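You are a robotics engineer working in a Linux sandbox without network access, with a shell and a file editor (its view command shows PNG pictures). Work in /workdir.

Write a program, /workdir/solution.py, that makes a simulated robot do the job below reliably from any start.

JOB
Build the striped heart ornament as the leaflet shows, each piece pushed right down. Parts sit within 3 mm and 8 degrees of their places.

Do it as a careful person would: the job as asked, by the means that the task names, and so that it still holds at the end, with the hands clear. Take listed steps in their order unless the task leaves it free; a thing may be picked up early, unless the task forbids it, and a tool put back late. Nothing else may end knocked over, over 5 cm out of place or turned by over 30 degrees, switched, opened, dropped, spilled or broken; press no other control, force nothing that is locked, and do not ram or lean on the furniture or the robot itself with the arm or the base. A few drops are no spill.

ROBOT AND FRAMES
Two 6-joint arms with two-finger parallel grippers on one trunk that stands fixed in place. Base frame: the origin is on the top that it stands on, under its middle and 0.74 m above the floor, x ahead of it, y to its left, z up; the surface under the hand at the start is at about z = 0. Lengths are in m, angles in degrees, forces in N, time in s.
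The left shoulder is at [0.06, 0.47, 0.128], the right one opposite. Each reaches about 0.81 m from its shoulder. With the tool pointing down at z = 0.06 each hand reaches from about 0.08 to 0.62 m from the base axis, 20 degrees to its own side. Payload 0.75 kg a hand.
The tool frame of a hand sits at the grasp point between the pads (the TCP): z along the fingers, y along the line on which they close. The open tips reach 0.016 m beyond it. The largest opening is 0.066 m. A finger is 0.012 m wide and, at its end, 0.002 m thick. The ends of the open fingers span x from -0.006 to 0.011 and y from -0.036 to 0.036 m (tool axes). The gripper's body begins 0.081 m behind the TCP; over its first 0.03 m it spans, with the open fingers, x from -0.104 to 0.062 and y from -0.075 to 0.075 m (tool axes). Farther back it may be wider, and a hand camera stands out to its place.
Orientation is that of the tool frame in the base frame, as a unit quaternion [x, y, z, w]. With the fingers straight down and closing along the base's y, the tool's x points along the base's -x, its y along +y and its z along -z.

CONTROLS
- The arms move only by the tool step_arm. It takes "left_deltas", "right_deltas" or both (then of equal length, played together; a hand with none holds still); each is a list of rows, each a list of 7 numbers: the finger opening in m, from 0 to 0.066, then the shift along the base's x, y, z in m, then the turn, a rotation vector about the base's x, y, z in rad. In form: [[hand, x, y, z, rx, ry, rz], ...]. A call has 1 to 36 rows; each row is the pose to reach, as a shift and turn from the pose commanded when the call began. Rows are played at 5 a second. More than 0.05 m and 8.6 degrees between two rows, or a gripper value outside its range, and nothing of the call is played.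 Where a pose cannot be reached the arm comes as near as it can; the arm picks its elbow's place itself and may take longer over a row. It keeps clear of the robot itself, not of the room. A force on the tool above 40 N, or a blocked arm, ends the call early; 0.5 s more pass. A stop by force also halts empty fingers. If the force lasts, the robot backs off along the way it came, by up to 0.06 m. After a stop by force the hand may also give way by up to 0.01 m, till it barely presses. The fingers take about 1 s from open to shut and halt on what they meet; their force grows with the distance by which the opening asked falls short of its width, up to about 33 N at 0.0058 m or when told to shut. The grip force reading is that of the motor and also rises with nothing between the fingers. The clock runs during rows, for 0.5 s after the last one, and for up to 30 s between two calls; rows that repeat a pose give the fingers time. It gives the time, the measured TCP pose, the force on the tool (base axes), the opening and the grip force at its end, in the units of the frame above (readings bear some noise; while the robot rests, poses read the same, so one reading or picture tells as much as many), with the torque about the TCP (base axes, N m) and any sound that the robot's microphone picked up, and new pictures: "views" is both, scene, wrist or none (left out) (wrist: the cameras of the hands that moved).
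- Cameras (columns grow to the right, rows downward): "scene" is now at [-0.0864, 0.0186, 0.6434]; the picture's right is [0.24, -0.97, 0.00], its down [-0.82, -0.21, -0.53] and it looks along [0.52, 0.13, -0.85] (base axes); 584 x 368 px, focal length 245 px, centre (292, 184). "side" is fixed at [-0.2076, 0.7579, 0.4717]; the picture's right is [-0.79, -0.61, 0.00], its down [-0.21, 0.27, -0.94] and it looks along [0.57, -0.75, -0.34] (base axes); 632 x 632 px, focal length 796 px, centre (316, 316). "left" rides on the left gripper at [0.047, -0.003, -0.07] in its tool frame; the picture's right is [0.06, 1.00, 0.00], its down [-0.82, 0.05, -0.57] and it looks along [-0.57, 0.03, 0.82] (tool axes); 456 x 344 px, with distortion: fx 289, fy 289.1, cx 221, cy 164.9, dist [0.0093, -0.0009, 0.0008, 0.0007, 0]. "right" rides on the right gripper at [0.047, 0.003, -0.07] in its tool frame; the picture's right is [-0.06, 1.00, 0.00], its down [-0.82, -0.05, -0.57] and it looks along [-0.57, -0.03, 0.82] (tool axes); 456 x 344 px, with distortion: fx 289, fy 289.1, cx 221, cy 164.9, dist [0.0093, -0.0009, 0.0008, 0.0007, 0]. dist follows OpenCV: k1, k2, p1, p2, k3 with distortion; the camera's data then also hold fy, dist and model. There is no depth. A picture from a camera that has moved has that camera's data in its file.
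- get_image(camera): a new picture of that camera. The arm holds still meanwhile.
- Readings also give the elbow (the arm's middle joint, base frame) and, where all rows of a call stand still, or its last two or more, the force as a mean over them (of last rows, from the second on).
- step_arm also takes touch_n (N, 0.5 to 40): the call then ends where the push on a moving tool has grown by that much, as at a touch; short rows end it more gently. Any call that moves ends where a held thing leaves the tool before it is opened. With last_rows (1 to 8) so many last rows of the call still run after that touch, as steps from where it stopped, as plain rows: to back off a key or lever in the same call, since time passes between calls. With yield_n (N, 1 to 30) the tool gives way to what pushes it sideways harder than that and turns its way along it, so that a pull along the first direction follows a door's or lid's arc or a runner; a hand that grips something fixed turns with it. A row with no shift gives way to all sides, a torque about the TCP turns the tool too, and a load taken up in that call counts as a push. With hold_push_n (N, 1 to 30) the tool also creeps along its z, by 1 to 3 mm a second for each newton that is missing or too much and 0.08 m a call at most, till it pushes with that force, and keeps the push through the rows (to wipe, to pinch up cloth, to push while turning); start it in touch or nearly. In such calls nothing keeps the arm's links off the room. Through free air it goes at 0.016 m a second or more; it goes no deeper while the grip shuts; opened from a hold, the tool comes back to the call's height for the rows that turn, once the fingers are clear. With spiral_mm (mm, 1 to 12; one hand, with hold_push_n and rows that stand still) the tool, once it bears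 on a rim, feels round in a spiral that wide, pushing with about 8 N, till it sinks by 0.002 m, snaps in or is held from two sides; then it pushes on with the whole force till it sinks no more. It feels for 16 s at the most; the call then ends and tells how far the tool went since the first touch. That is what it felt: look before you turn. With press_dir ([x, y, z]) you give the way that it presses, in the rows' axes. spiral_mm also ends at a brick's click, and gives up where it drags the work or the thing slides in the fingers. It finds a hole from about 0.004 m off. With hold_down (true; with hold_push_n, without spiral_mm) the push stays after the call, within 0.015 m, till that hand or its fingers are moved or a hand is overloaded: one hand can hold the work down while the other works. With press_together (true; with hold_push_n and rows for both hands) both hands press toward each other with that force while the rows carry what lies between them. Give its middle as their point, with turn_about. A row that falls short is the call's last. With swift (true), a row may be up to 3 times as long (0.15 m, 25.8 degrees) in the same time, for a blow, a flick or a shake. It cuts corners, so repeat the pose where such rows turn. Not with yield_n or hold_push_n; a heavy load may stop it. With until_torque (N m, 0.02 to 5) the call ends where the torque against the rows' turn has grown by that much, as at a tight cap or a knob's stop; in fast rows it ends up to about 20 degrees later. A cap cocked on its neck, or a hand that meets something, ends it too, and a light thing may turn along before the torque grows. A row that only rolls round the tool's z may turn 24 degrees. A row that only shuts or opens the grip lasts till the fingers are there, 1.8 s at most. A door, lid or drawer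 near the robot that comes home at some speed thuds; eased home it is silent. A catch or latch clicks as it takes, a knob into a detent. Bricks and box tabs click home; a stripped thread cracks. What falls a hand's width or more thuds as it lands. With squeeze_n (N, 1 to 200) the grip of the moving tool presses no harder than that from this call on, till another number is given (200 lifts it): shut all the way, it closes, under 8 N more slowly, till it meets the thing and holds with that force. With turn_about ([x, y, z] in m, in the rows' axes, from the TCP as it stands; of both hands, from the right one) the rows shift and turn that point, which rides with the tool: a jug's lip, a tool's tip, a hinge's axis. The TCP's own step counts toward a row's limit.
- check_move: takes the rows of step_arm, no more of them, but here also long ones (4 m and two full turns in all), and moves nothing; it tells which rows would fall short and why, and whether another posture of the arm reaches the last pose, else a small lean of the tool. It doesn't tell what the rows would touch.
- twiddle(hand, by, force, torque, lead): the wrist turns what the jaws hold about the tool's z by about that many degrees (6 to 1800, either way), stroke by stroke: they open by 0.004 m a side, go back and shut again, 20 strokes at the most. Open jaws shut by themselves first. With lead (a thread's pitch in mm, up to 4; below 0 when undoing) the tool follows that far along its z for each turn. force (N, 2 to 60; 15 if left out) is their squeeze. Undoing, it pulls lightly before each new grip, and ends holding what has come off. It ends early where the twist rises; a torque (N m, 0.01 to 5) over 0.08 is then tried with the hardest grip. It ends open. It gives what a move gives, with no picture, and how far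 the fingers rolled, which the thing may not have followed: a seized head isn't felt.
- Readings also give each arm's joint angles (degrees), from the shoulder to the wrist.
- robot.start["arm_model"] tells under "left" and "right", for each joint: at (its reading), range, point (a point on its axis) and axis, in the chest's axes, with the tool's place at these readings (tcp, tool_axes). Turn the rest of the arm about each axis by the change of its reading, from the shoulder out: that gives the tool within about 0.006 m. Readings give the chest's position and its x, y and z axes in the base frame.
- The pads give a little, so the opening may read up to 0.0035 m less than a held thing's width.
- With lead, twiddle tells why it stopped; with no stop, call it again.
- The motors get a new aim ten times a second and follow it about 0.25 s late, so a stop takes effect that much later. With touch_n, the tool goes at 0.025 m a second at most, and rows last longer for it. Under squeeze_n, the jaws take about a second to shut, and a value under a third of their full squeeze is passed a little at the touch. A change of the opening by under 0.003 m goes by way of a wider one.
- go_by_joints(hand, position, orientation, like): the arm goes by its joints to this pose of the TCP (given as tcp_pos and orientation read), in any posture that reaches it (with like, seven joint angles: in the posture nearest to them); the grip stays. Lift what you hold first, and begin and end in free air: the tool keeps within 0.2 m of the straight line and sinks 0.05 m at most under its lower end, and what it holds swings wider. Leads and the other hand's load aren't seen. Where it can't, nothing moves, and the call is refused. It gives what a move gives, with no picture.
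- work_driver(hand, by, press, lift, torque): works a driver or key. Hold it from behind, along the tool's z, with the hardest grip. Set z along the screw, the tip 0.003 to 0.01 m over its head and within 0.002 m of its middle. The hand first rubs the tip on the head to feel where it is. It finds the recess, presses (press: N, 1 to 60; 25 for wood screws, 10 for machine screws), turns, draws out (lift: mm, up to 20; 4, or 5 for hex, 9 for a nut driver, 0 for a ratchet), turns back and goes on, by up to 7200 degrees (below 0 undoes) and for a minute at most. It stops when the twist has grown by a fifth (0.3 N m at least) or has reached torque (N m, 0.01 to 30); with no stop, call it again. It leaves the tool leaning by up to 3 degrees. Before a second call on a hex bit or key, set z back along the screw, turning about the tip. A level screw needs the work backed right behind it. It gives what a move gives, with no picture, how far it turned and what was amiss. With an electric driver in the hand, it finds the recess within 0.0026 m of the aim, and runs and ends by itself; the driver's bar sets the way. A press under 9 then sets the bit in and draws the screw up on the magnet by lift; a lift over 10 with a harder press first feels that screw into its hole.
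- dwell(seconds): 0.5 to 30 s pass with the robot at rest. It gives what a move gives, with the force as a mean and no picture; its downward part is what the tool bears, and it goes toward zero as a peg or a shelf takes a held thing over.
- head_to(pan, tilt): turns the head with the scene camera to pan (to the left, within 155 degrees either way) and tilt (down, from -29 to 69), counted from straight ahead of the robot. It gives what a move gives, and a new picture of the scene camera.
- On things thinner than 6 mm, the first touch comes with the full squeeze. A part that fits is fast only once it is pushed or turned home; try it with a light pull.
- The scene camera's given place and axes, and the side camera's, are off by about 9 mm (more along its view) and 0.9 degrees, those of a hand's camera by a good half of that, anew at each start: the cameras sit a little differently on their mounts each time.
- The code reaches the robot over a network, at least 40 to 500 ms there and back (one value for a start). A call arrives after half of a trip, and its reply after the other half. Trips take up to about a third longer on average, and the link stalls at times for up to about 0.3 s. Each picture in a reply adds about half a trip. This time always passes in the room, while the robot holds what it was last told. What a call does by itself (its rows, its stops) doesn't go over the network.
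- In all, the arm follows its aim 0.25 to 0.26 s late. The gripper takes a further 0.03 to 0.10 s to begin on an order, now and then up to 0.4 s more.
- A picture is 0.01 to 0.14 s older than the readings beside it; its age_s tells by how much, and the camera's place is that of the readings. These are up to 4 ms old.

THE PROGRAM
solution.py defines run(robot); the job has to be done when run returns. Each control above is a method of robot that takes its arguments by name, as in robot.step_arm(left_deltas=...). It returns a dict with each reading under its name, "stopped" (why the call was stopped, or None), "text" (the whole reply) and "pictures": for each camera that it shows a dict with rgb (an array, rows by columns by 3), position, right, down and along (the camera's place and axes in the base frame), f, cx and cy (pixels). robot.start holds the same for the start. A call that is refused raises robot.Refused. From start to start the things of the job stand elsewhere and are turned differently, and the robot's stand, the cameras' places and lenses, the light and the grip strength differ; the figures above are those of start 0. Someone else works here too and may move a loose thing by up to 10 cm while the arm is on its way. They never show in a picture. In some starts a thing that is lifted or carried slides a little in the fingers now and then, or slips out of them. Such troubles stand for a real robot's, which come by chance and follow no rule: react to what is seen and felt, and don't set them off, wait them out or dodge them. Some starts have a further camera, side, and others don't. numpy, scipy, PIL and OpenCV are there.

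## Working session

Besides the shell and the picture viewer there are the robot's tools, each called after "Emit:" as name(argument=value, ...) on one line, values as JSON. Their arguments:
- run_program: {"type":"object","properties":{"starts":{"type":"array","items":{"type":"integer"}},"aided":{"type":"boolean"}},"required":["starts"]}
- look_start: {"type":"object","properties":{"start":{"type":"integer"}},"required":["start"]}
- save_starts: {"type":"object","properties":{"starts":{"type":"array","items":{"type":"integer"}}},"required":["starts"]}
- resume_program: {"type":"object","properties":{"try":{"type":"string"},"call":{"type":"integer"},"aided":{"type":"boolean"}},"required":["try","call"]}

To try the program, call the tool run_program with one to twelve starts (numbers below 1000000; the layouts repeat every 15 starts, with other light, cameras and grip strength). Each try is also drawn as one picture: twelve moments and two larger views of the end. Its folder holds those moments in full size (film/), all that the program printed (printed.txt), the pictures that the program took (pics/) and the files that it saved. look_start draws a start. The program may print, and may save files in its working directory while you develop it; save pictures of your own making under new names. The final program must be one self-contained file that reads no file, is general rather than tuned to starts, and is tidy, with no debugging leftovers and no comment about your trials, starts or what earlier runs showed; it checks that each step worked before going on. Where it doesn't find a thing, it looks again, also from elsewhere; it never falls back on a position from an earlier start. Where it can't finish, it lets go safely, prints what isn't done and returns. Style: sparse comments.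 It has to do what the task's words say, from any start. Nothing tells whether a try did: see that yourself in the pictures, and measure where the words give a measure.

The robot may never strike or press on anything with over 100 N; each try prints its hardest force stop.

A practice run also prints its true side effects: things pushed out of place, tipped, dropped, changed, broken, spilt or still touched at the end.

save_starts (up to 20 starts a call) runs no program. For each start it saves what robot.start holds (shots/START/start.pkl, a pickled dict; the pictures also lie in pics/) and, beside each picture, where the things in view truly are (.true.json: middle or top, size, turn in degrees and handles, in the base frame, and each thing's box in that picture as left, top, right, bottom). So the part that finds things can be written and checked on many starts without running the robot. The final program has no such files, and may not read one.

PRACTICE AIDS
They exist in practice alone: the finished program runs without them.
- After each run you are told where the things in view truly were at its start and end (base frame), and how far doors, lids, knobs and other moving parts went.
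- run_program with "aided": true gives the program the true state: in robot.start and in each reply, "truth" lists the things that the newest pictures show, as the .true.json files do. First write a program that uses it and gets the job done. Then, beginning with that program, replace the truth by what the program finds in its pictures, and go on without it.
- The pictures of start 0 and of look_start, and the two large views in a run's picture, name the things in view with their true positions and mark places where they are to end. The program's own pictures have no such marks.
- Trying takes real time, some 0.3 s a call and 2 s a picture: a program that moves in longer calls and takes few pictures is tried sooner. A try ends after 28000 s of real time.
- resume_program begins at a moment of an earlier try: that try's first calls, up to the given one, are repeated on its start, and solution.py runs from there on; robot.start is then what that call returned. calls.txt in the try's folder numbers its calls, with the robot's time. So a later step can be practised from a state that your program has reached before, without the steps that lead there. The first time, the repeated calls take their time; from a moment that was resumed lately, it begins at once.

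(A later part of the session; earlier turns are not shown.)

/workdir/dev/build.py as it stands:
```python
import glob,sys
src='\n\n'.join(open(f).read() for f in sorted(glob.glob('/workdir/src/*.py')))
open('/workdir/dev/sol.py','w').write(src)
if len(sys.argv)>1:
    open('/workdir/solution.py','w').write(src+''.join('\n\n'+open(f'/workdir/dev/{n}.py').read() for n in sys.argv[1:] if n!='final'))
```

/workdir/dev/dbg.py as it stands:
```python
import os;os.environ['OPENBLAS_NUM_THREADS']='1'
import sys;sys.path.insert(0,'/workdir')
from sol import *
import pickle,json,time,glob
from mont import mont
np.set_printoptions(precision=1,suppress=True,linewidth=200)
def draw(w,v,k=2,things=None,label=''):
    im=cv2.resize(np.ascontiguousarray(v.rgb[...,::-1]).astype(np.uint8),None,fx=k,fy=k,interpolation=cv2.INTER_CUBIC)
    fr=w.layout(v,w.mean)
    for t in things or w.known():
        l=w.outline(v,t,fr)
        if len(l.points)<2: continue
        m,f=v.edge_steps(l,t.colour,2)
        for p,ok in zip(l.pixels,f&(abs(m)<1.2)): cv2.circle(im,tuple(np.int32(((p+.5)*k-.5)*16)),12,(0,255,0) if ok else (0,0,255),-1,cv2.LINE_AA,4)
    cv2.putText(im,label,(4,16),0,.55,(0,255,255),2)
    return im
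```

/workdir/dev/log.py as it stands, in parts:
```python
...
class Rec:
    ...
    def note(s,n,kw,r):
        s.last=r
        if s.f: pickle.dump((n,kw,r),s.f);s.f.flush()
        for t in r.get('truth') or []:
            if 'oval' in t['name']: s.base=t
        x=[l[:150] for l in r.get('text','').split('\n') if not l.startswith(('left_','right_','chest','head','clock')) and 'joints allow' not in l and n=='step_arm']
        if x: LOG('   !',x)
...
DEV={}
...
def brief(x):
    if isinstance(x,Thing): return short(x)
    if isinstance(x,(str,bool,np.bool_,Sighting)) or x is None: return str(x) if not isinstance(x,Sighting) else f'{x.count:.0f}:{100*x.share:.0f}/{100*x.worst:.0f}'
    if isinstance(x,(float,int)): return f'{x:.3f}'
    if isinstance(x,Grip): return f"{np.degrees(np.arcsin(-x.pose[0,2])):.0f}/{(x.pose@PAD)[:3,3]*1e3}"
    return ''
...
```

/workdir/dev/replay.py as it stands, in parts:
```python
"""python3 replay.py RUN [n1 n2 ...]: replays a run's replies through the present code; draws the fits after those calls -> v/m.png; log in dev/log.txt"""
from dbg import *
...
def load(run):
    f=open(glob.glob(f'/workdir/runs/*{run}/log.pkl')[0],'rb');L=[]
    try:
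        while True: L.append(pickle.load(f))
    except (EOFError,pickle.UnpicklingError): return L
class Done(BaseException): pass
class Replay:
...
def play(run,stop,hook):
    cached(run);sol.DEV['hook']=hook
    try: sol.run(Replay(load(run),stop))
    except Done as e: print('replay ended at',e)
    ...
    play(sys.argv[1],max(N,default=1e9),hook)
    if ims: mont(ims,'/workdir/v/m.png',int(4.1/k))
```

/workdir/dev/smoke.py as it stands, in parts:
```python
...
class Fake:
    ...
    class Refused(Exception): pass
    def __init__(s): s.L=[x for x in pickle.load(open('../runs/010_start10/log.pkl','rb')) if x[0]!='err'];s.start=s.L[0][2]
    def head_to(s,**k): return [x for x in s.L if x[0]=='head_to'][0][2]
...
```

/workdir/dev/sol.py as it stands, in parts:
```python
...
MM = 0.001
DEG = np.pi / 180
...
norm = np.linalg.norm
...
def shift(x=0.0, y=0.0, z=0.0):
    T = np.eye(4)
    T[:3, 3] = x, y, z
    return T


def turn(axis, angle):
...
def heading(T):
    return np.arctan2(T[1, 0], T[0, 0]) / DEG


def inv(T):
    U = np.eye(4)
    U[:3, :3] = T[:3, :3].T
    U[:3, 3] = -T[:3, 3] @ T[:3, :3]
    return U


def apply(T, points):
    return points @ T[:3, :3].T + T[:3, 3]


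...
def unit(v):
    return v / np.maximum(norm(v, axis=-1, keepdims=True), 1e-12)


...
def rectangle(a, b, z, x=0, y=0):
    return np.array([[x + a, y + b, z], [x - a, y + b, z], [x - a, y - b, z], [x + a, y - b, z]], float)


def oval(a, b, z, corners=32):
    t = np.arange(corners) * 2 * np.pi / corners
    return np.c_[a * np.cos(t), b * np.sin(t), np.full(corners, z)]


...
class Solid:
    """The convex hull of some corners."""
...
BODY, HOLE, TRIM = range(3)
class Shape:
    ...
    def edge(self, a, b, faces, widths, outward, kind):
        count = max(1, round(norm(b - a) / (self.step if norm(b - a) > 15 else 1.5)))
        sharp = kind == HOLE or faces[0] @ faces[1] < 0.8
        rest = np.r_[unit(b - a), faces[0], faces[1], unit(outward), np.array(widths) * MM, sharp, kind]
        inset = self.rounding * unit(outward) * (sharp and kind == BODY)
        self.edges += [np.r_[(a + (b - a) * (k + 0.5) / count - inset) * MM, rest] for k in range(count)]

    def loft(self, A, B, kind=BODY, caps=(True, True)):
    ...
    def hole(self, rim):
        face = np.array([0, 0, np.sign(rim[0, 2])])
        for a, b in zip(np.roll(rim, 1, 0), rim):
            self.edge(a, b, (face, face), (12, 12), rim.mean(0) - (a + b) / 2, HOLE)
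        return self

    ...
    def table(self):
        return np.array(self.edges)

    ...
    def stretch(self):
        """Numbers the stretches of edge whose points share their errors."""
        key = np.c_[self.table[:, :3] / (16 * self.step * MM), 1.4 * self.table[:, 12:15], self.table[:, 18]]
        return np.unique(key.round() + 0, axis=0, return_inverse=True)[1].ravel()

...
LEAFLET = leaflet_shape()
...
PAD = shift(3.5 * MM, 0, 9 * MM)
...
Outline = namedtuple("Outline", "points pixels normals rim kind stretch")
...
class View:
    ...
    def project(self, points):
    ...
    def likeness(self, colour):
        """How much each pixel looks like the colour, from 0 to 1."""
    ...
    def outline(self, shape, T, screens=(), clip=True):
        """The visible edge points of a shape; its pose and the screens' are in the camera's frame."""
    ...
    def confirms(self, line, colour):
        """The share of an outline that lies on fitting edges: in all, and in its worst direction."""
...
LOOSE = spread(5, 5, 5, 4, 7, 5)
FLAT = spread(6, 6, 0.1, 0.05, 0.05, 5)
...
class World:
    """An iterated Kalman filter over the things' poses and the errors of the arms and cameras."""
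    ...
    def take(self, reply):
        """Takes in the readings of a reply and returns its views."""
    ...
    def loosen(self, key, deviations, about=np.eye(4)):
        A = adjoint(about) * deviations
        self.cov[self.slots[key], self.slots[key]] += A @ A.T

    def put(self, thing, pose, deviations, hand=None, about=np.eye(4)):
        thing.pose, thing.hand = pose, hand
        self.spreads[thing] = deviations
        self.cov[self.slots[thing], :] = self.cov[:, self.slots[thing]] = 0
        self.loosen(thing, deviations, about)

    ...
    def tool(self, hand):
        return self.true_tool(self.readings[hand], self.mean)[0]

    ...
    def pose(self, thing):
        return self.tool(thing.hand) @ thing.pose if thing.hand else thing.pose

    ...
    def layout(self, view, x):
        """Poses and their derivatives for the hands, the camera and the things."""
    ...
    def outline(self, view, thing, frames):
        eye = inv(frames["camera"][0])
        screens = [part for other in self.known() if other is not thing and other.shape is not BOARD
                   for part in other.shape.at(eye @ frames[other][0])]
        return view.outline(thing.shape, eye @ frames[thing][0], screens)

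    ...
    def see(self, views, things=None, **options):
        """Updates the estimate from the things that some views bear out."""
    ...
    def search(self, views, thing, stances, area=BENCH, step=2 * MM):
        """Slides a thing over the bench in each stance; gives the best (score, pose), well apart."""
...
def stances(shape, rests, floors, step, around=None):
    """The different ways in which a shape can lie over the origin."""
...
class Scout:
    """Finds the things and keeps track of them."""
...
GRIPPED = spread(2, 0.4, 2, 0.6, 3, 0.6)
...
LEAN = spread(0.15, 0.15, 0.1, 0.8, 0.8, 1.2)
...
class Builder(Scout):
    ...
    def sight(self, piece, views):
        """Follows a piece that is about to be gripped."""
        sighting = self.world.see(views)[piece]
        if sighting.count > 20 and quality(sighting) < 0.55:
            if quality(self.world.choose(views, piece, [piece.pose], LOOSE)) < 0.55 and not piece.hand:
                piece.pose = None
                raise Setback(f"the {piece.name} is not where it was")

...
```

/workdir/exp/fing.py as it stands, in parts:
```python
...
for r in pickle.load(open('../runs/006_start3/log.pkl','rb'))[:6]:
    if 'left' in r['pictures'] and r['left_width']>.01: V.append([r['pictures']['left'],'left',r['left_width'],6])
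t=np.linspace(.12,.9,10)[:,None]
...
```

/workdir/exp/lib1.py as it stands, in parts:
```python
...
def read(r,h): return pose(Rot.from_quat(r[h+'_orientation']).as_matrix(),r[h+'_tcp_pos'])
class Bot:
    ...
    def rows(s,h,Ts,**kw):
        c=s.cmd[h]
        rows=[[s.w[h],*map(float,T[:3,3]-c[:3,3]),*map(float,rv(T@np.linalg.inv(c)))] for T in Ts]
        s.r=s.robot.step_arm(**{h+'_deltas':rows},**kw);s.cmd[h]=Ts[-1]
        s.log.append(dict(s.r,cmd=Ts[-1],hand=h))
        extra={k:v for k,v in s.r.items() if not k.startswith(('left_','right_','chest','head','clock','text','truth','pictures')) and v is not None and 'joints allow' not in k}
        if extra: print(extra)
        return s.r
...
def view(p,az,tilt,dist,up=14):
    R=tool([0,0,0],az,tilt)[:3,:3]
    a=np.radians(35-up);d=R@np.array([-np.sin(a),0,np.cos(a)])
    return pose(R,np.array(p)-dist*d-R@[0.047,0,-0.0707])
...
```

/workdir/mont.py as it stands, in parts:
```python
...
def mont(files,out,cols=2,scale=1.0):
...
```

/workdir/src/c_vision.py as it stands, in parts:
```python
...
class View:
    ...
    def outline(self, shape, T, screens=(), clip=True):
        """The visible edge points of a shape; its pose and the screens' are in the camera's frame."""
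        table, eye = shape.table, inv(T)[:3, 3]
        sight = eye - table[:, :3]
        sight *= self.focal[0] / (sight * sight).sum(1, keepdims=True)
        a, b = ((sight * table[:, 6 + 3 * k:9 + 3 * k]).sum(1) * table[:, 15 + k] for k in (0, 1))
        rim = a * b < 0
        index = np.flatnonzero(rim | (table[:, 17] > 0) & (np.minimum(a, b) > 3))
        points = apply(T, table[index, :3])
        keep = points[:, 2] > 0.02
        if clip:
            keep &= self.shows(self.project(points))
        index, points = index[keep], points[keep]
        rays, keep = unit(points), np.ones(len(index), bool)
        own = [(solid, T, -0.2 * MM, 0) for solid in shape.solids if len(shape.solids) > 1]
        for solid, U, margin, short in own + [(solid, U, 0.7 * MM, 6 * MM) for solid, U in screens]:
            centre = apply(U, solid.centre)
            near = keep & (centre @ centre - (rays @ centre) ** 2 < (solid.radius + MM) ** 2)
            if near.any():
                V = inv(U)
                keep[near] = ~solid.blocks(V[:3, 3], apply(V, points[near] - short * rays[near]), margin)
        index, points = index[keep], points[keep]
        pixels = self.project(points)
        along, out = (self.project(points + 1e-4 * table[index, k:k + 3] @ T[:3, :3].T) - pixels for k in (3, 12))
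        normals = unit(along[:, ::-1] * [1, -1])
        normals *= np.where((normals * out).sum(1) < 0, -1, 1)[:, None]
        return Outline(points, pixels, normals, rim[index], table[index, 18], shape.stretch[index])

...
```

```bash
cd /workdir/dev && python3 - <<'E'
s=open('log.py').read()
s=s.replace("if s.f: pickle.dump((n,kw,r),s.f);s.f.flush()",
"if s.f: pickle.dump((n,kw,{**r,'pictures':{c:{k:v for k,v in p.items() if k!='rgb'} for c,p in r.get('pictures',{}).items()}}),s.f);s.f.flush()")
open('log.py','w').write(s)
s=open('replay.py').read()
s=s.replace("""    except (EOFError,pickle.UnpicklingError): return L
""","""    except (EOFError,pickle.UnpicklingError): pass
    files={c:sorted(glob.glob(f'/workdir/runs/*{run}/pics/*_{c}.png'),key=lambda f:int(os.path.basename(f).split('_')[0])) for c in ('left','right','scene','side')}
    for _,_,r in L:
        for c in r['pictures']: r['pictures'][c]=Lazy(r['pictures'][c],file=files[c].pop(0))
    return L
class Lazy(dict):
    def __missing__(s,k):
        assert k=='rgb';return cv2.imread(s['file'])[...,::-1]
def pic(f): return Lazy(json.load(open(f[:-3]+'json')),file=f)
class FromPics:
    replay=True
    class Refused(Exception): pass
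    def __init__(s,run,stop):
        s.start=pickle.load(open(f"/workdir/shots/{run.split('start')[1]}/start.pkl",'rb'));s.n=0;s.stop=stop
        s.files=sorted(glob.glob(f'/workdir/runs/*{run}/pics/*.png'));s.files=[f for f in s.files if '/000_' not in f]
    def next(s,c):
        f=s.files.pop(0)
        if c not in f: raise Done(s.n)
        return {'pictures':{c:pic(f)},'stopped':None,'left_force':[0],'right_force':[0]}
    def tick(s):
        s.n+=1
        if s.n>s.stop: raise Done(s.n)
    def head_to(s,**k): s.tick();return s.next('scene')
    def get_image(s,camera): s.tick();return s.next(camera)
    def step_arm(s,views,**k):
        from scipy.spatial.transform import Rotation as Ro
        s.tick();(key,rows),=k.items();h=key.split('_')[0];row=rows[-1];T=sol.DEV['b'].world.readings[h].tool
        r=s.next(h) if views!='none' else {'stopped':None,h+'_force':[0]}
        cur=[p for p in sol.DEV['b'].pieces if p.seat is None][:1]
        r[h+'_tcp_pos']=T[:3,3]+row[1:4];r[h+'_orientation']=(Ro.from_rotvec(row[4:])*Ro.from_matrix(T[:3,:3])).as_quat();r[h+'_width']=row[0] or {'dowel':.011,'spool':.0288}.get(cur[0].name,.0213)
        return r
""")
s=s.replace("sol.run(Replay(load(run),stop))","sol.run(Replay(load(run),stop) if glob.glob(f'/workdir/runs/*{run}/log.pkl') else FromPics(run,stop))")
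open('replay.py','w').write(s)
E
cat > t1.py <<'E'
from replay import *
run=sys.argv[1]
def hook(*a): pass
g=World.recalibrate
def r(s,f,views):
    g(s,f,views);b=sol.DEV['b']
    B=b.base.pose;G=B@turn('z',-90*np.sign(B[1,0]))@shift(0,0,-.025)
    print('leaflet',(inv(G)@b.leaflet.pose)[:3,3]*1e3 if b.leaflet.pose is not None else None, heading(inv(G)@b.leaflet.pose))
    s.put(b.dowel,G@shift(-.055,.145,.0905),LOOSE)
    ims=[]
    for v in views:
        fr=s.layout(v,s.mean);l=s.outline(v,b.dowel,fr)
        if len(l.points)>20:
            c=l.pixels.mean(0)*2;im=draw(s,v,2,[b.dowel] if len(ims)%2 else [b.base]);im=cv2.getRectSubPix(im,(310,400),tuple(c));ims.append(im);print(v.camera,len(l.points),np.round(v.confirms(l,None),2)*100)
    mont(ims,'/workdir/v/m.png',6)
    P=stances(b.dowel.shape,b.dowel.shape.rests[:1],[.009],30)
    for sc,T in s.search(views[:-1],b.dowel,P,step=.002): print(round(sc,2),(inv(G)@T)[:3,3]*1e3,heading(T))
    raise Done()
World.recalibrate=r
play(run,100,hook)
E
time python3 t1.py 014_start1
```

```text
CRASH
real	0m26.247s
user	0m25.688s
sys	0m0.284s
```

View /workdir/v/m.png

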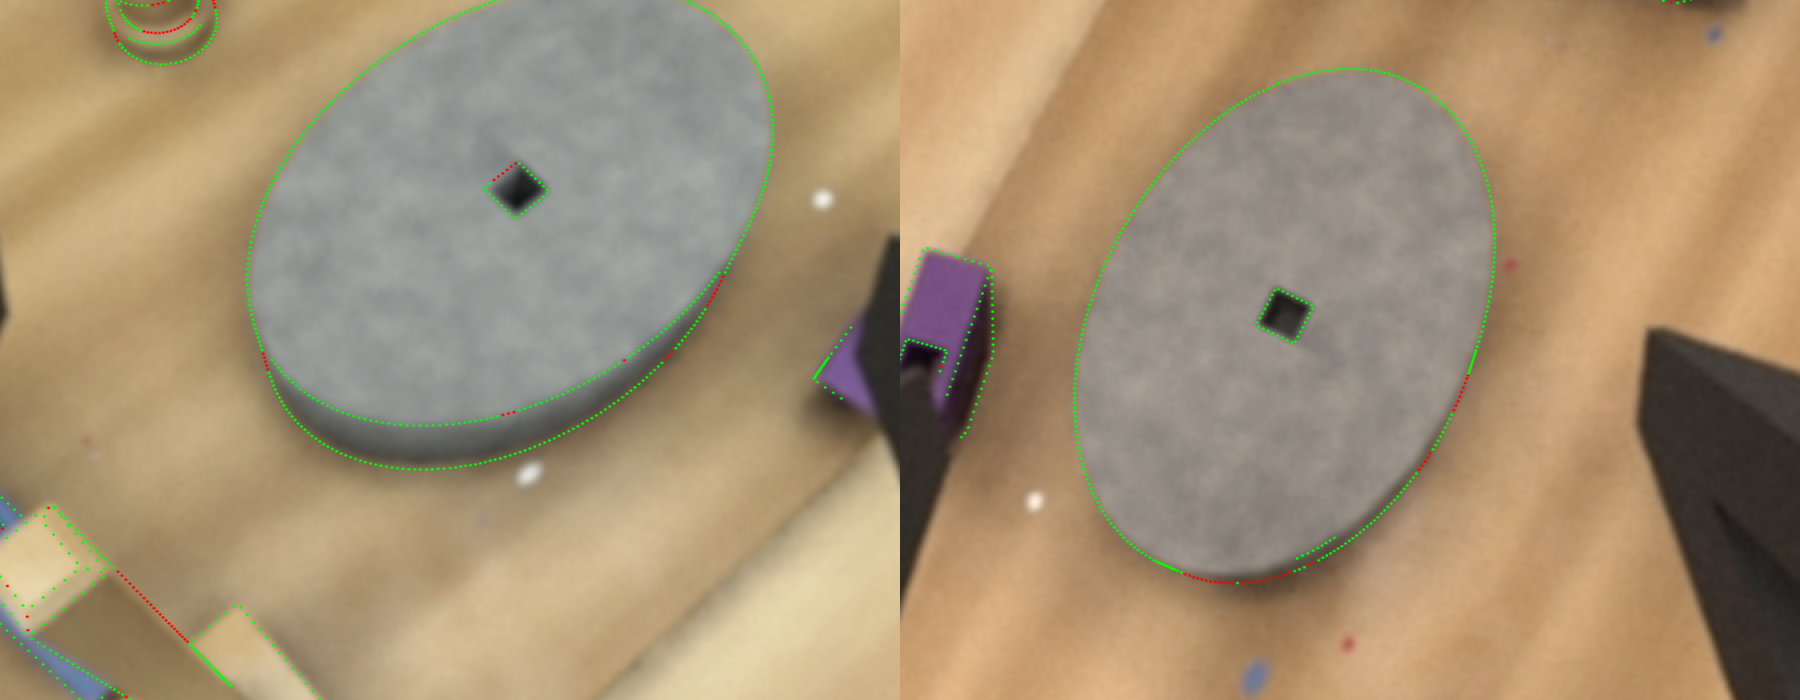

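```bash
cd /workdir/dev && tail -22 log.txt | head -14
```

```text
    Builder(robot).build()
    ~~~~~~~~~~~~~~~~~~~~^^
  File "/workdir/dev/sol.py", line 1630, in build
    self.survey()
    ~~~~~~~~~~~^^
  File "/workdir/dev/sol.py", line 1399, in survey
    sightings = world.recalibrate(self.finger_views, views + scene)
  File "/workdir/dev/t1.py", line 8, in r
    print('leaflet',(inv(G)@b.leaflet.pose)[:3,3]*1e3 if b.leaflet.pose is not None else None, heading(inv(G)@b.leaflet.pose))
                                                                                                       ~~~~~~^~~~~~~~~~~~~~~
ValueError: matmul: Input operand 1 does not have enough dimensions (has 0, gufunc core with signature (n?,k),(k,m?)->(n?,m?) requires 1)

23 END t=25 
    
```

```bash
cd /workdir/dev && sed -i "/print('leaflet'/d" t1.py && python3 t1.py 014_start1
```

```text
left 47 [87. 85.]
left 192 [85. 70.]
left 180 [78. 59.]
left 134 [69. 66.]
left 192 [79. 71.]
left 246 [68. 66.]
right 29 [100. 100.]
right 168 [94. 93.]
scene 176 [84. 71.]
0.36 [-55.3 144.1  89.5] 0.0
0.21 [304.6 208.6  89.5] 0.0
0.2 [268.6 206.5  89.5] 0.0
0.2 [354.6 210.7  89.5] 0.0
0.19 [ 135.3 -223.6   89.5] 0.0
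replay ended at 
```

View /workdir/v/m.png

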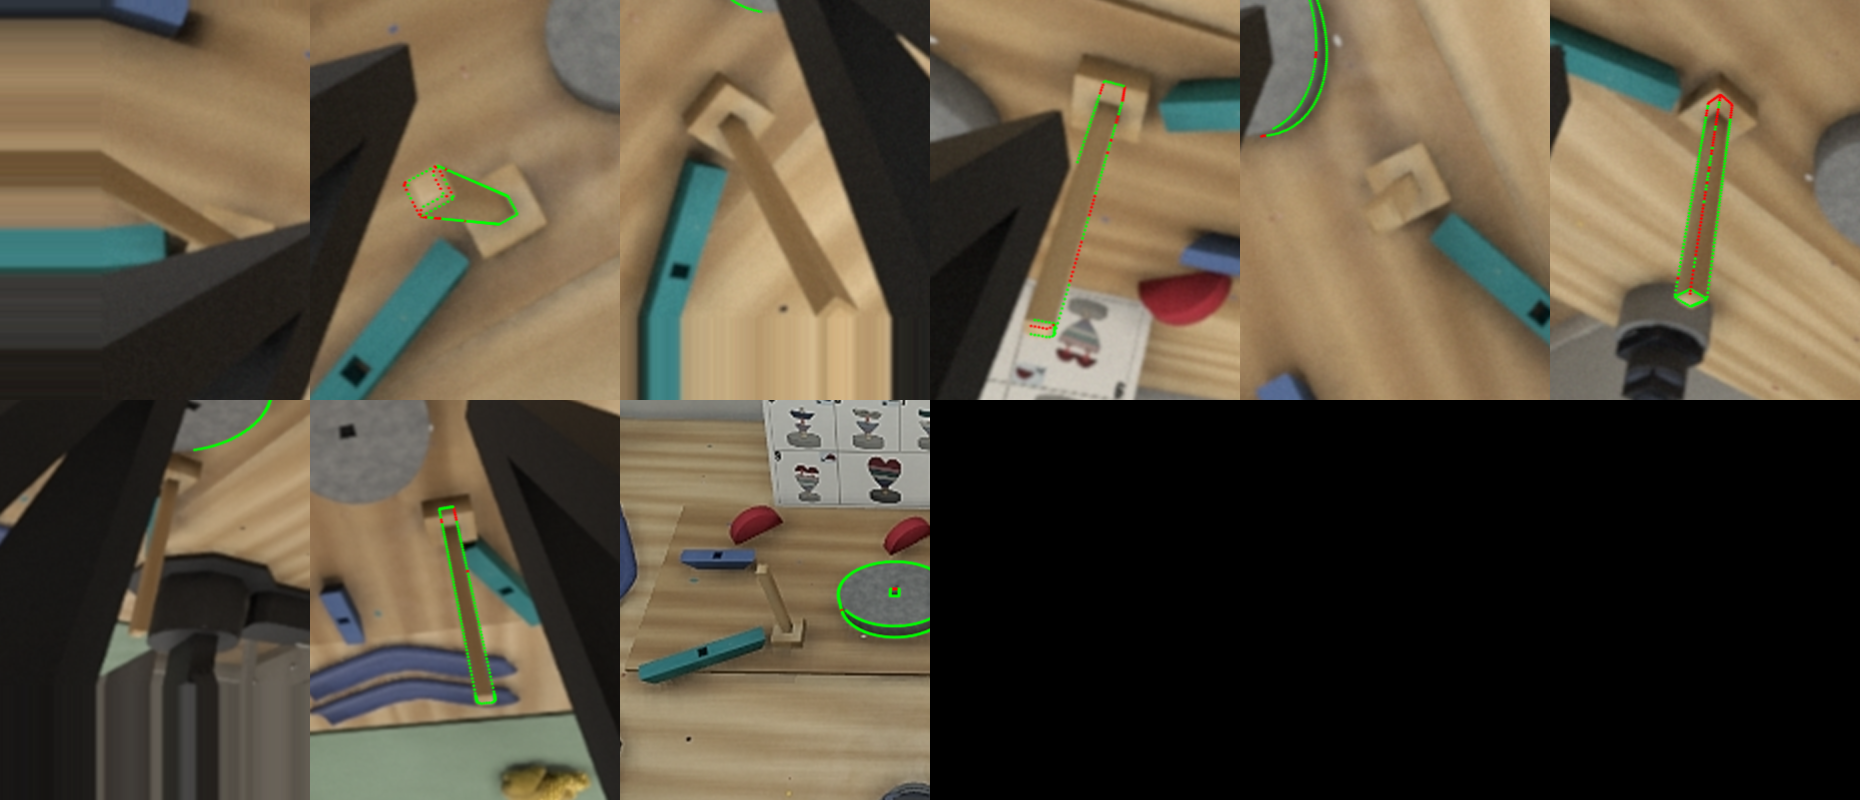

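```bash
cd /workdir/dev && cat > t2.py <<'E'
from replay import *
ims=[]
for run in ['014_start1','014_start7','010_start10','010_start4']:
    st=pickle.load(open(f"/workdir/shots/{run.split('start')[1]}/start.pkl",'rb'))
    class R: start=st
    b=Scout(R);w=b.world
    f=[f for f in sorted(glob.glob(f'/workdir/runs/{run}/pics/*scene.png'))][1]
    v=w.take({'pictures':{'scene':pic(f)}})
    t=time.time();res=w.search(v,b.leaflet,stances(LEAFLET,LEAFLET.rests,[0],4,around=0),step=.0025)
    print(round(time.time()-t),[(round(s,2),(T[:2,3]*1e3).round(),round(heading(T))) for s,T in res[:3]])
    w.put(b.leaflet,shift(.4995,.035-.1*('t10' in run),0),FLAT)
    ims.append(draw(w,v[0],3)[40:400,600:1100]);ims.append(cv2.cvtColor(cv2.resize((255*v[0].likeness('white')).astype(np.uint8),None,fx=3,fy=3)[40:400,650:1050],cv2.COLOR_GRAY2BGR))
mont(ims,'/workdir/v/m.png',4,.9)
E
python3 t2.py
```

```text
0 [(np.float64(0.0), array([ 303., -472.]), -12), (np.float64(0.0), array([ 278., -420.]), -12), (np.float64(0.0), array([ 285., -363.]), -12)]
0 [(np.float64(0.0), array([ 290., -480.]), -12), (np.float64(0.0), array([ 270., -435.]), -12), (np.float64(0.0), array([ 315., -520.]), -12)]
0 [(np.float64(0.0), array([ 158., -208.]), -12), (np.float64(0.0), array([ 158., -153.]), -12), (np.float64(0.0), array([ 162., -100.]), -12)]
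0 [(np.float64(0.0), array([ 313., -492.]), -12), (np.float64(0.0), array([ 285., -438.]), -12), (np.float64(0.0), array([ 315., -415.]), -12)]
```

View /workdir/v/m.png

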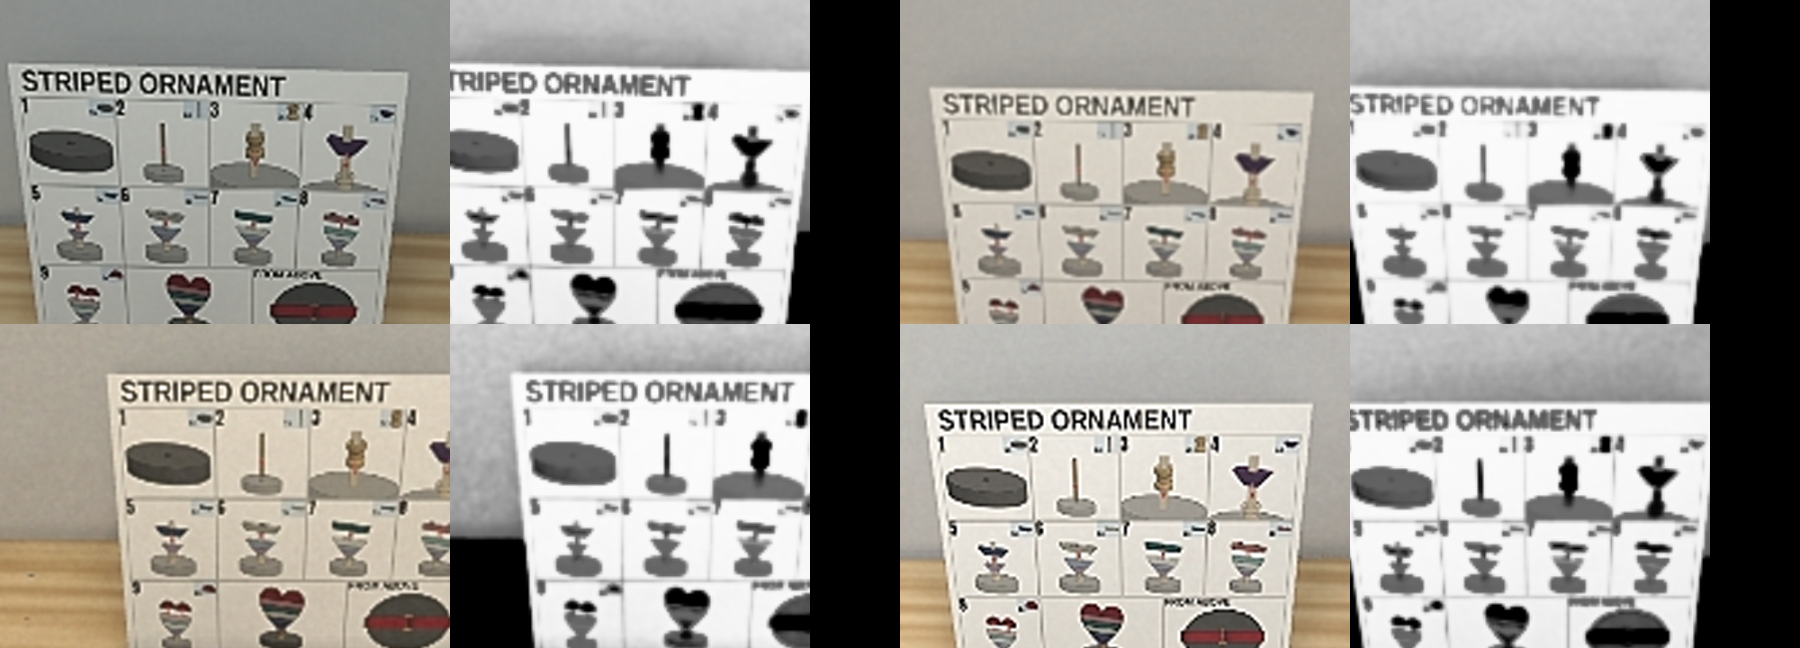

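```bash
cd /workdir && python3 - <<'E'
import re
def sub(f,a,b):
    s=open(f).read();assert a in s,a;open(f,'w').write(s.replace(a,b))
sub('src/c_vision.py',"(solid, T, -0.2 * MM, 0)","(solid, T, -(shape.rounding + 0.2) * MM, 0)")
E
cat > dev/ed.py <<'E'
import glob
def sub(a,b,f=None):
    fs=[x for x in glob.glob('/workdir/src/*.py') if a in open(x).read()] if f is None else [f]
    assert len(fs)==1,(len(fs),a[:80]);s=open(fs[0]).read();assert s.count(a)==1,(s.count(a),a[:80]);open(fs[0],'w').write(s.replace(a,b))
E
python3 dev/build.py && cd dev && python3 t2.py | sed 's/np.float64//g;s/array//g' && cd .. && ls runs/014_start7/pics | grep png | awk -F_ '$1>=360 && $1<=385' | tr '\n' ' '
```

```text
1 [((0.29), ([512.,  50.]), -4), ((0.17), ([ 450., -118.]), 0), ((0.16), ([ 450., -215.]), 0)]
1 [((0.32), ([512.,  25.]), 0), ((0.21), ([507., -35.]), 0), ((0.2), ([592.,  15.]), -4)]
1 [((0.32), ([528., -75.]), 0), ((0.25), ([507., -50.]), -8), ((0.22), ([528., -10.]), 0)]
1 [((0.15), ([498.,  57.]), -8), ((0.11), ([ 515., -165.]), 0), ((0.11), ([ 468., -135.]), 0)]
360_right.png 361_right.png 362_right.png 363_right.png 364_right.png 366_right.png 367_right.png 368_right.png 369_right.png 370_right.png 371_right.png 372_right.png 373_right.png 374_right.png 375_right.png 377_right.png 380_scene.png 382_left.png 383_left.png 384_left.png 385_left.png 
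```

```bash
cd /workdir/dev && cat > t3.py <<'E'
from replay import *
run='014_start7'
def hook(*a): pass
g=World.recalibrate
def r(s,f,views):
    g(s,f,views);b=sol.DEV['b']
    pickle.dump((s.mean,s.cov,[t.pose for t in s.things],s.read_mounts),open('/tmp/cal7.pkl','wb'));raise Done()
if not os.path.exists('/tmp/cal7.pkl'):
    World.recalibrate=r;play(run,100,hook)
class R: start=pickle.load(open("/workdir/shots/7/start.pkl",'rb'));n=0;last={}
sol.DEV.update(f=open('/dev/null','w'),r=R);sol.DEV.pop('hook',0)
b=Builder(R);w=b.world
w.mean,w.cov,P,w.read_mounts=pickle.load(open('/tmp/cal7.pkl','rb'))
for t,p in zip(w.things,P): t.pose=p
B=b.base.pose;G=B@turn('z',-90*np.sign(B[1,0]))@shift(0,0,-.025)
sp=b.pieces[1];w.put(sp,G@shift(-.057,-.178,.026),0.3*LOOSE);w.put(b.dowel,G@shift(0,0,.0995),LEAN)
F=[f for f in sorted(glob.glob(f'/workdir/runs/{run}/pics/*left.png')) if int(os.path.basename(f)[:3])>=382][:14]
ims=[]
for k,f in enumerate(F):
    v=w.take({'pictures':{'left':pic(f)},'left_width':.052 if k<5 else .0288})
    if k==5:
        held=inv(w.tool('left'))@sp.pose;held[1,3]=0;w.put(sp,held,GRIPPED,'left',inv(held)@PAD)
    if k>5: w.loosen(sp,.5*GRIPPED,inv(sp.pose)@PAD)
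    s=w.see(v)[sp];T=inv(G)@w.pose(sp)
    print(k,sol.brief(s),T[:3,3]*1e3,T[:2,2]/DEG)
    if k in(0,3,5,6,7,13): ims.append(draw(w,v[0],2.6,label=str(k))[150:750,280:900])
mont(ims,'/workdir/v/m.png',3)
E
python3 t3.py
```

```text
replay ended at 
0 138:100/100 [ -56.6 -178.6   27.3] [-0.6  2.1]
1 139:95/91 [ -56.7 -178.7   27.3] [-0.7  2.6]
2 142:75/66 [ -56.6 -178.6   26.8] [-0.6  2.6]
3 151:83/79 [ -56.6 -178.6   26.8] [-0.5  2.6]
4 156:88/85 [ -56.6 -178.6   26.9] [-0.5  2.5]
5 105:94/89 [ -57.9 -177.1   26.2] [-5.2  5.2]
6 103:95/93 [ -56.5 -182.7  134.4] [-5.6  5.5]
7 103:98/94 [-34.2  28.3 251.5] [4.  7.3]
8 104:98/95 [ -1.    2.9 234.7] [0.8 1. ]
9 105:93/87 [ -0.6  -2.1 222.8] [0.7 0.2]
10 105:95/90 [  0.3  -1.6 212.9] [0.3 0.1]
11 105:95/88 [  0.3  -1.6 206.8] [0.2 0.2]
12 105:95/88 [  0.1  -1.4 203.1] [ 0.4 -0.2]
13 105:96/90 [ -0.5  -0.6 200.3] [ 0.5 -0.4]
```

View /workdir/v/m.png

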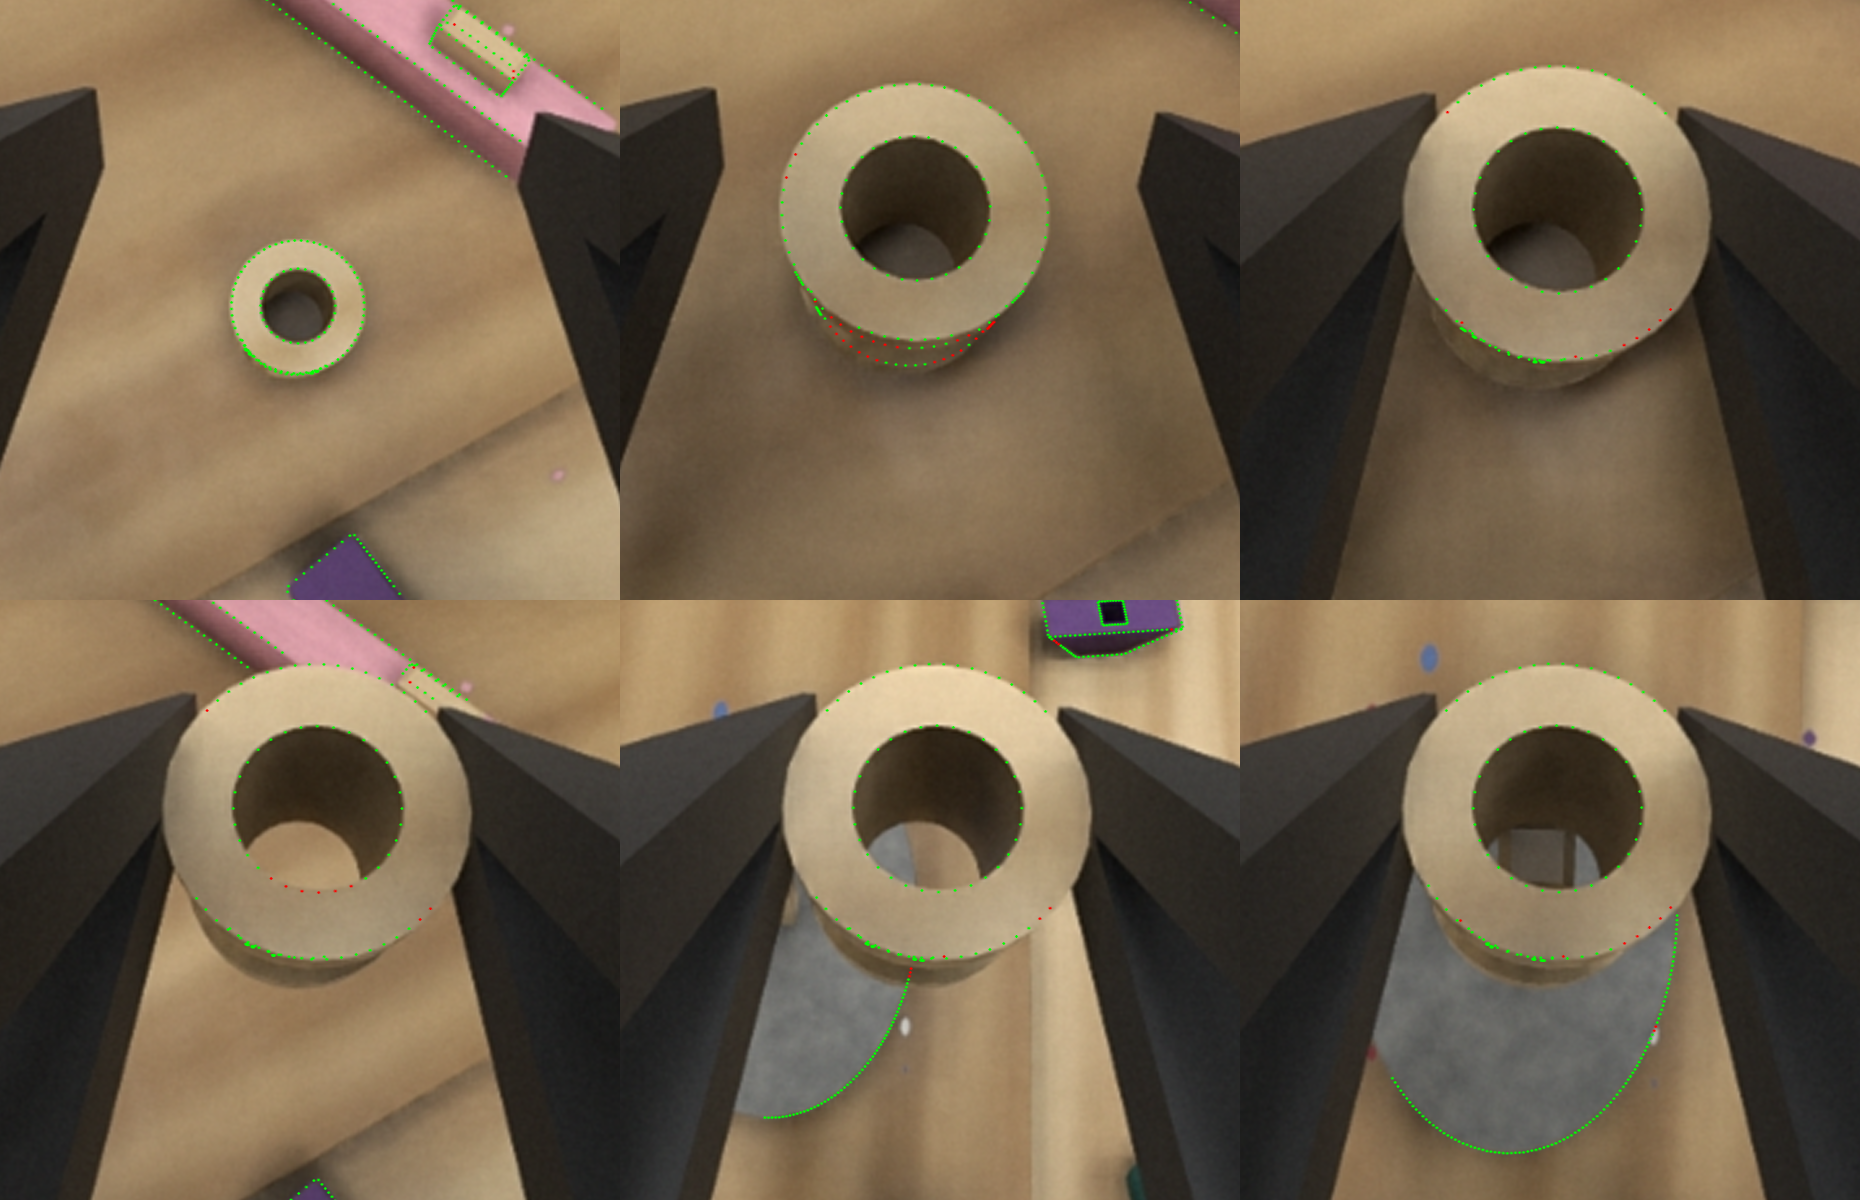

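```bash
cd /workdir/dev && python3 - <<'E'
from ed import sub
# shapes
sub("BODY, HOLE, TRIM = range(3)","BODY, HOLE, BORE, TRIM = range(4)")
sub("        self.solids, self.edges = [], []\n","        self.solids, self.edges, self.passage = [], [], None\n")
sub("""        sharp = kind == HOLE or faces[0] @ faces[1] < 0.8
""","""        sharp = kind in (HOLE, BORE) or faces[0] @ faces[1] < 0.8
""")
sub("""        inset = self.rounding * unit(outward) * (sharp and kind == BODY)
        self.edges += [np.r_[(a + (b - a) * (k + 0.5) / count - inset) * MM, rest] for k in range(count)]
""","""        self.edges += [np.r_[(a + (b - a) * (k + 0.5) / count) * MM, rest] for k in range(count)]
""")
sub("""    def hole(self, rim):
        face = np.array([0, 0, np.sign(rim[0, 2])])
        for a, b in zip(np.roll(rim, 1, 0), rim):
            self.edge(a, b, (face, face), (12, 12), rim.mean(0) - (a + b) / 2, HOLE)
        return self
""","""    def hole(self, rim, kind=HOLE):
        face = np.array([0, 0, np.sign(rim[0, 2]) * (1 if kind == HOLE else -1)])
        for a, b in zip(np.roll(rim, 1, 0), rim):
            self.edge(a, b, (face, face), (12, 12), rim.mean(0) - (a + b) / 2, kind)
        return self

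    def bore(self, rim):
        \"\"\"A hole right through, so that the far rim shows within the near one.\"\"\"
        rims = rim, rim * [1, 1, -1]
        for end, kind in itertools.product(rims, (HOLE, BORE)):
            self.hole(end, kind)
        self.passage = Solid(*rims)
        return self
""")
sub("""    shape.loft(rectangle(bottom / 2, 11, -11.5), rectangle(top / 2, 11, 11.5)).hole(rectangle(6.5, 6.5, -11.5))
    if not tenons:
        return shape.hole(rectangle(6.5, 6.5, 11.5))
""","""    shape.loft(rectangle(bottom / 2, 11, -11.5), rectangle(top / 2, 11, 11.5))
    if not tenons:
        return shape.bore(rectangle(6.5, 6.5, 11.5))
    shape.hole(rectangle(6.5, 6.5, -11.5))
""")
sub("shape.hole(oval(8.9, 8.9, 17)).hole(oval(8.9, 8.9, -17))","shape.bore(oval(8.9, 8.9, 17))")
# vision
sub('"points pixels normals rim kind stretch"','"points pixels normals rim kind stretch sliver"')
sub("""        a, b = ((sight * table[:, 6 + 3 * k:9 + 3 * k]).sum(1) * table[:, 15 + k] for k in (0, 1))
        rim = a * b < 0
        index = np.flatnonzero(rim | (table[:, 17] > 0) & (np.minimum(a, b) > 3))
""","""        facing = np.einsum("nk,nfk->fn", sight, table[:, 6:12].reshape(-1, 2, 3))
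        widths, sharp, kind = facing * table[:, 15:17].T, table[:, 17] > 0, table[:, 18]
        rim = facing.prod(0) < 0
        shown = rim | sharp & (widths.min(0) > 3)
        far = shown & (kind == BORE)
        if far.any():
            exits = table[far, :2] - 2 * table[far, 2:3] * sight[far, :2] / sight[far, 2:]
            shown[far] = (exits @ shape.passage.planes[:, :2].T + shape.passage.planes[:, 3]).max(1) < -norm(eye) / 80
        index = np.flatnonzero(shown)
""")
sub("(solid, T, -(shape.rounding + 0.2) * MM, 0)","(solid, T, -0.2 * MM, 0)")
sub("""        index, points = index[keep], points[keep]
        pixels = self.project(points)
""","""        index = index[keep]
        worn = shape.rounding * MM * (sharp & (kind == BODY)) * 2 * np.abs(unit(facing.T).prod(1))
        points = apply(T, table[index, :3] - worn[index, None] * table[index, 12:15])
        pixels = self.project(points)
""")
sub("""        return Outline(points, pixels, normals, rim[index], table[index, 18], shape.stretch[index])
""","""        sliver = widths.max(0) * (sharp & (widths.max(0) <= 3))
        return Outline(points, pixels, normals, rim[index], kind[index], shape.stretch[index], sliver[index])
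""")
sub("""        fitting[line.kind == HOLE] = change[line.kind == HOLE, 1:-1, 0] < 0
        steps = steps[4:-4]
        peaks = (here > before) & (here >= after) & (here > 2.5)
""","""        fitting[line.kind == HOLE] = change[line.kind == HOLE, 1:-1, 0] < 0
        fitting[line.kind == BORE] = change[line.kind == BORE, 1:-1, 0] > 0
        steps = steps[4:-4]
        peaks = (here > before) & (here >= after) & (here > 2.5)
        if reach > 2:
            inward, outward = neighbours(line)
            peaks &= (steps > np.minimum(inward / 2, -2)) & (steps < np.maximum(outward / 2, 2))
""")
sub("""class View:
""","""def neighbours(line):
    \"\"\"How far inward and outward of each point the next parallel edge of an outline lies.\"\"\"
    normals, pixels = line.normals.astype(np.float32), line.pixels.astype(np.float32)
    across, along = (axes @ pixels.T for axes in (normals, normals[:, ::-1] * np.float32([1, -1])))
    across, along = (places - places.diagonal()[:, None] for places in (across, along))
    beside = (np.abs(along) < 5) & (np.abs(normals @ normals.T) > 0.8)
    return (across.min(1, keepdims=True, where=beside & (across < -2), initial=-np.inf),
            across.max(1, keepdims=True, where=beside & (across > 2), initial=np.inf))


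class View:
""")
# world
sub("        bias = 0.06 + (0.08 * MM * view.focal[0] / p[:, 2]) ** 2\n","        bias = 0.06 + (0.08 * MM * view.focal[0] / p[:, 2]) ** 2 + (line.sliver / 2) ** 2\n")
E
python3 build.py; rm /tmp/cal7.pkl; python3 t3.py; cat log.txt | cut -c1-200
```

```text
replay ended at 
0 140:96/92 [ -56.7 -178.5   26.7] [-0.1  0.5]
1 140:96/96 [ -56.7 -178.5   26.8] [-0.2  0.7]
2 143:87/85 [ -56.7 -178.5   26.7] [-0.2  0.8]
3 153:91/89 [ -56.7 -178.5   26.8] [-0.2  0.8]
4 164:84/78 [ -56.7 -178.4   26.9] [-0.2  0.8]
5 103:99/97 [ -57.5 -177.5   25.7] [-6.3  4.5]
6 101:94/93 [ -56.  -182.9  134.2] [-6.7  4.7]
7 103:98/94 [-33.8  28.2 251.6] [2.8 7.9]
8 103:100/100 [ -0.5   2.9 234.8] [-0.4  1.5]
9 103:99/99 [ -0.1  -2.2 222.8] [-0.3  0.9]
10 103:100/100 [  0.8  -1.7 212.9] [-0.7  0.7]
11 103:100/100 [  0.7  -1.7 206.8] [-0.6  0.8]
12 103:98/95 [  0.4  -1.5 203. ] [-0.4  0.3]
13 103:99/98 [ -0.1  -0.8 200.3] [-0.2  0.1]
1    ! ['']
2    ! ['']
3 == tour t=1
4    ! ['']
5    ! ['']
6    ! ['']
7    ! ['']
8    ! ['']
9    ! ['']
10    ! ['']
11    ! ['']
12    ! ['']
13    ! ['']
14    ! ['']
15    ! ['']
16    ! ['']
17    ! ['']
18    ! ['']
19    ! ['']
20    ! ['']
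21    ! ['']
22    ! ['']
23    ! ['']
24    ! ['']
24 recal ba4744:95/92 pu1312:94/92 bl1486:96/94 wh1214:95/93 te1164:97/94 pi2775:90/86 r1810:95/92 r21482:95/92
```

```bash
cd /workdir/dev && sed -i "s/if not l.startswith((/if l and not l.startswith((/" log.py && python3 -c "
import cv2
im=cv2.imread('../v/m.png');cv2.imwrite('../v/m.png',cv2.hconcat([im[30:420,700:1140],im[30:420,1320:1760],im[630:1020,80:520],im[630:1020,700:1140]]))"
```

```text
(no output)
```

View /workdir/v/m.png

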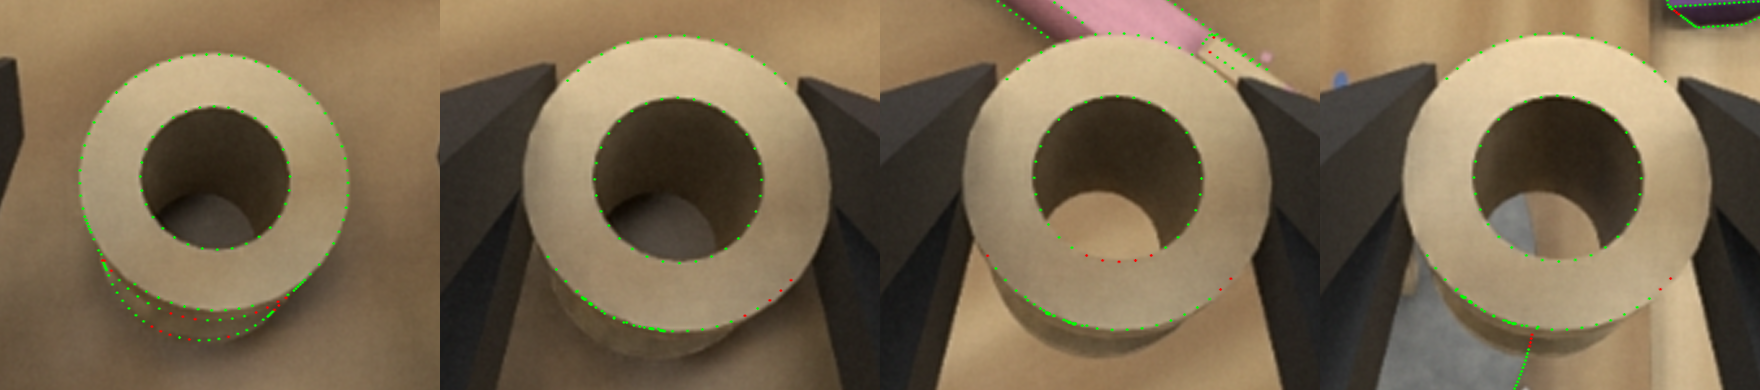

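```bash
cd /workdir/dev && python3 - <<'E'
from ed import sub
sub("""            near = keep & (centre @ centre - (rays @ centre) ** 2 < (solid.radius + MM) ** 2)
""","""            near = keep & (centre @ centre - (rays @ centre) ** 2 < (solid.radius + MM) ** 2)
            near &= (kind[index] != BORE) | (U is not T)
""")
E
python3 build.py; python3 t3.py; python3 -c "
import cv2
im=cv2.imread('../v/m.png');cv2.imwrite('../v/m.png',cv2.hconcat([im[30:420,700:1140],im[30:420,1320:1760],im[630:1020,80:520],im[630:1020,700:1140]]))"
```

```text
0 153:93/90 [ -56.7 -178.4   26.5] [ 0.3 -0.1]
1 154:94/93 [ -56.7 -178.4   26.7] [ 0.3 -0.1]
2 163:84/78 [ -56.7 -178.4   26.7] [ 0.3 -0.1]
3 167:89/87 [ -56.8 -178.4   26.9] [ 0.3 -0. ]
4 179:89/87 [ -56.8 -178.4   27. ] [ 0.4 -0.1]
5 132:83/83 [ -59.4 -176.2   27.5] [-0.4  0.4]
6 132:91/89 [ -58.1 -181.7  136. ] [0.1 0.9]
7 131:95/94 [-33.7  30.6 253.3] [3.2 0.3]
8 129:95/95 [ -0.5   5.1 236.8] [ 0.2 -6.1]
9 131:93/92 [ -0.1  -0.  224.9] [ 0.1 -6.8]
10 131:94/93 [  0.7   0.5 215. ] [-0.2 -7. ]
11 130:95/94 [  0.7   0.5 208.9] [-0.2 -6.9]
12 131:95/94 [  0.4   0.7 205.2] [ 0.1 -7.3]
13 131:92/91 [ -0.2   1.4 202.4] [ 0.2 -7.6]
```

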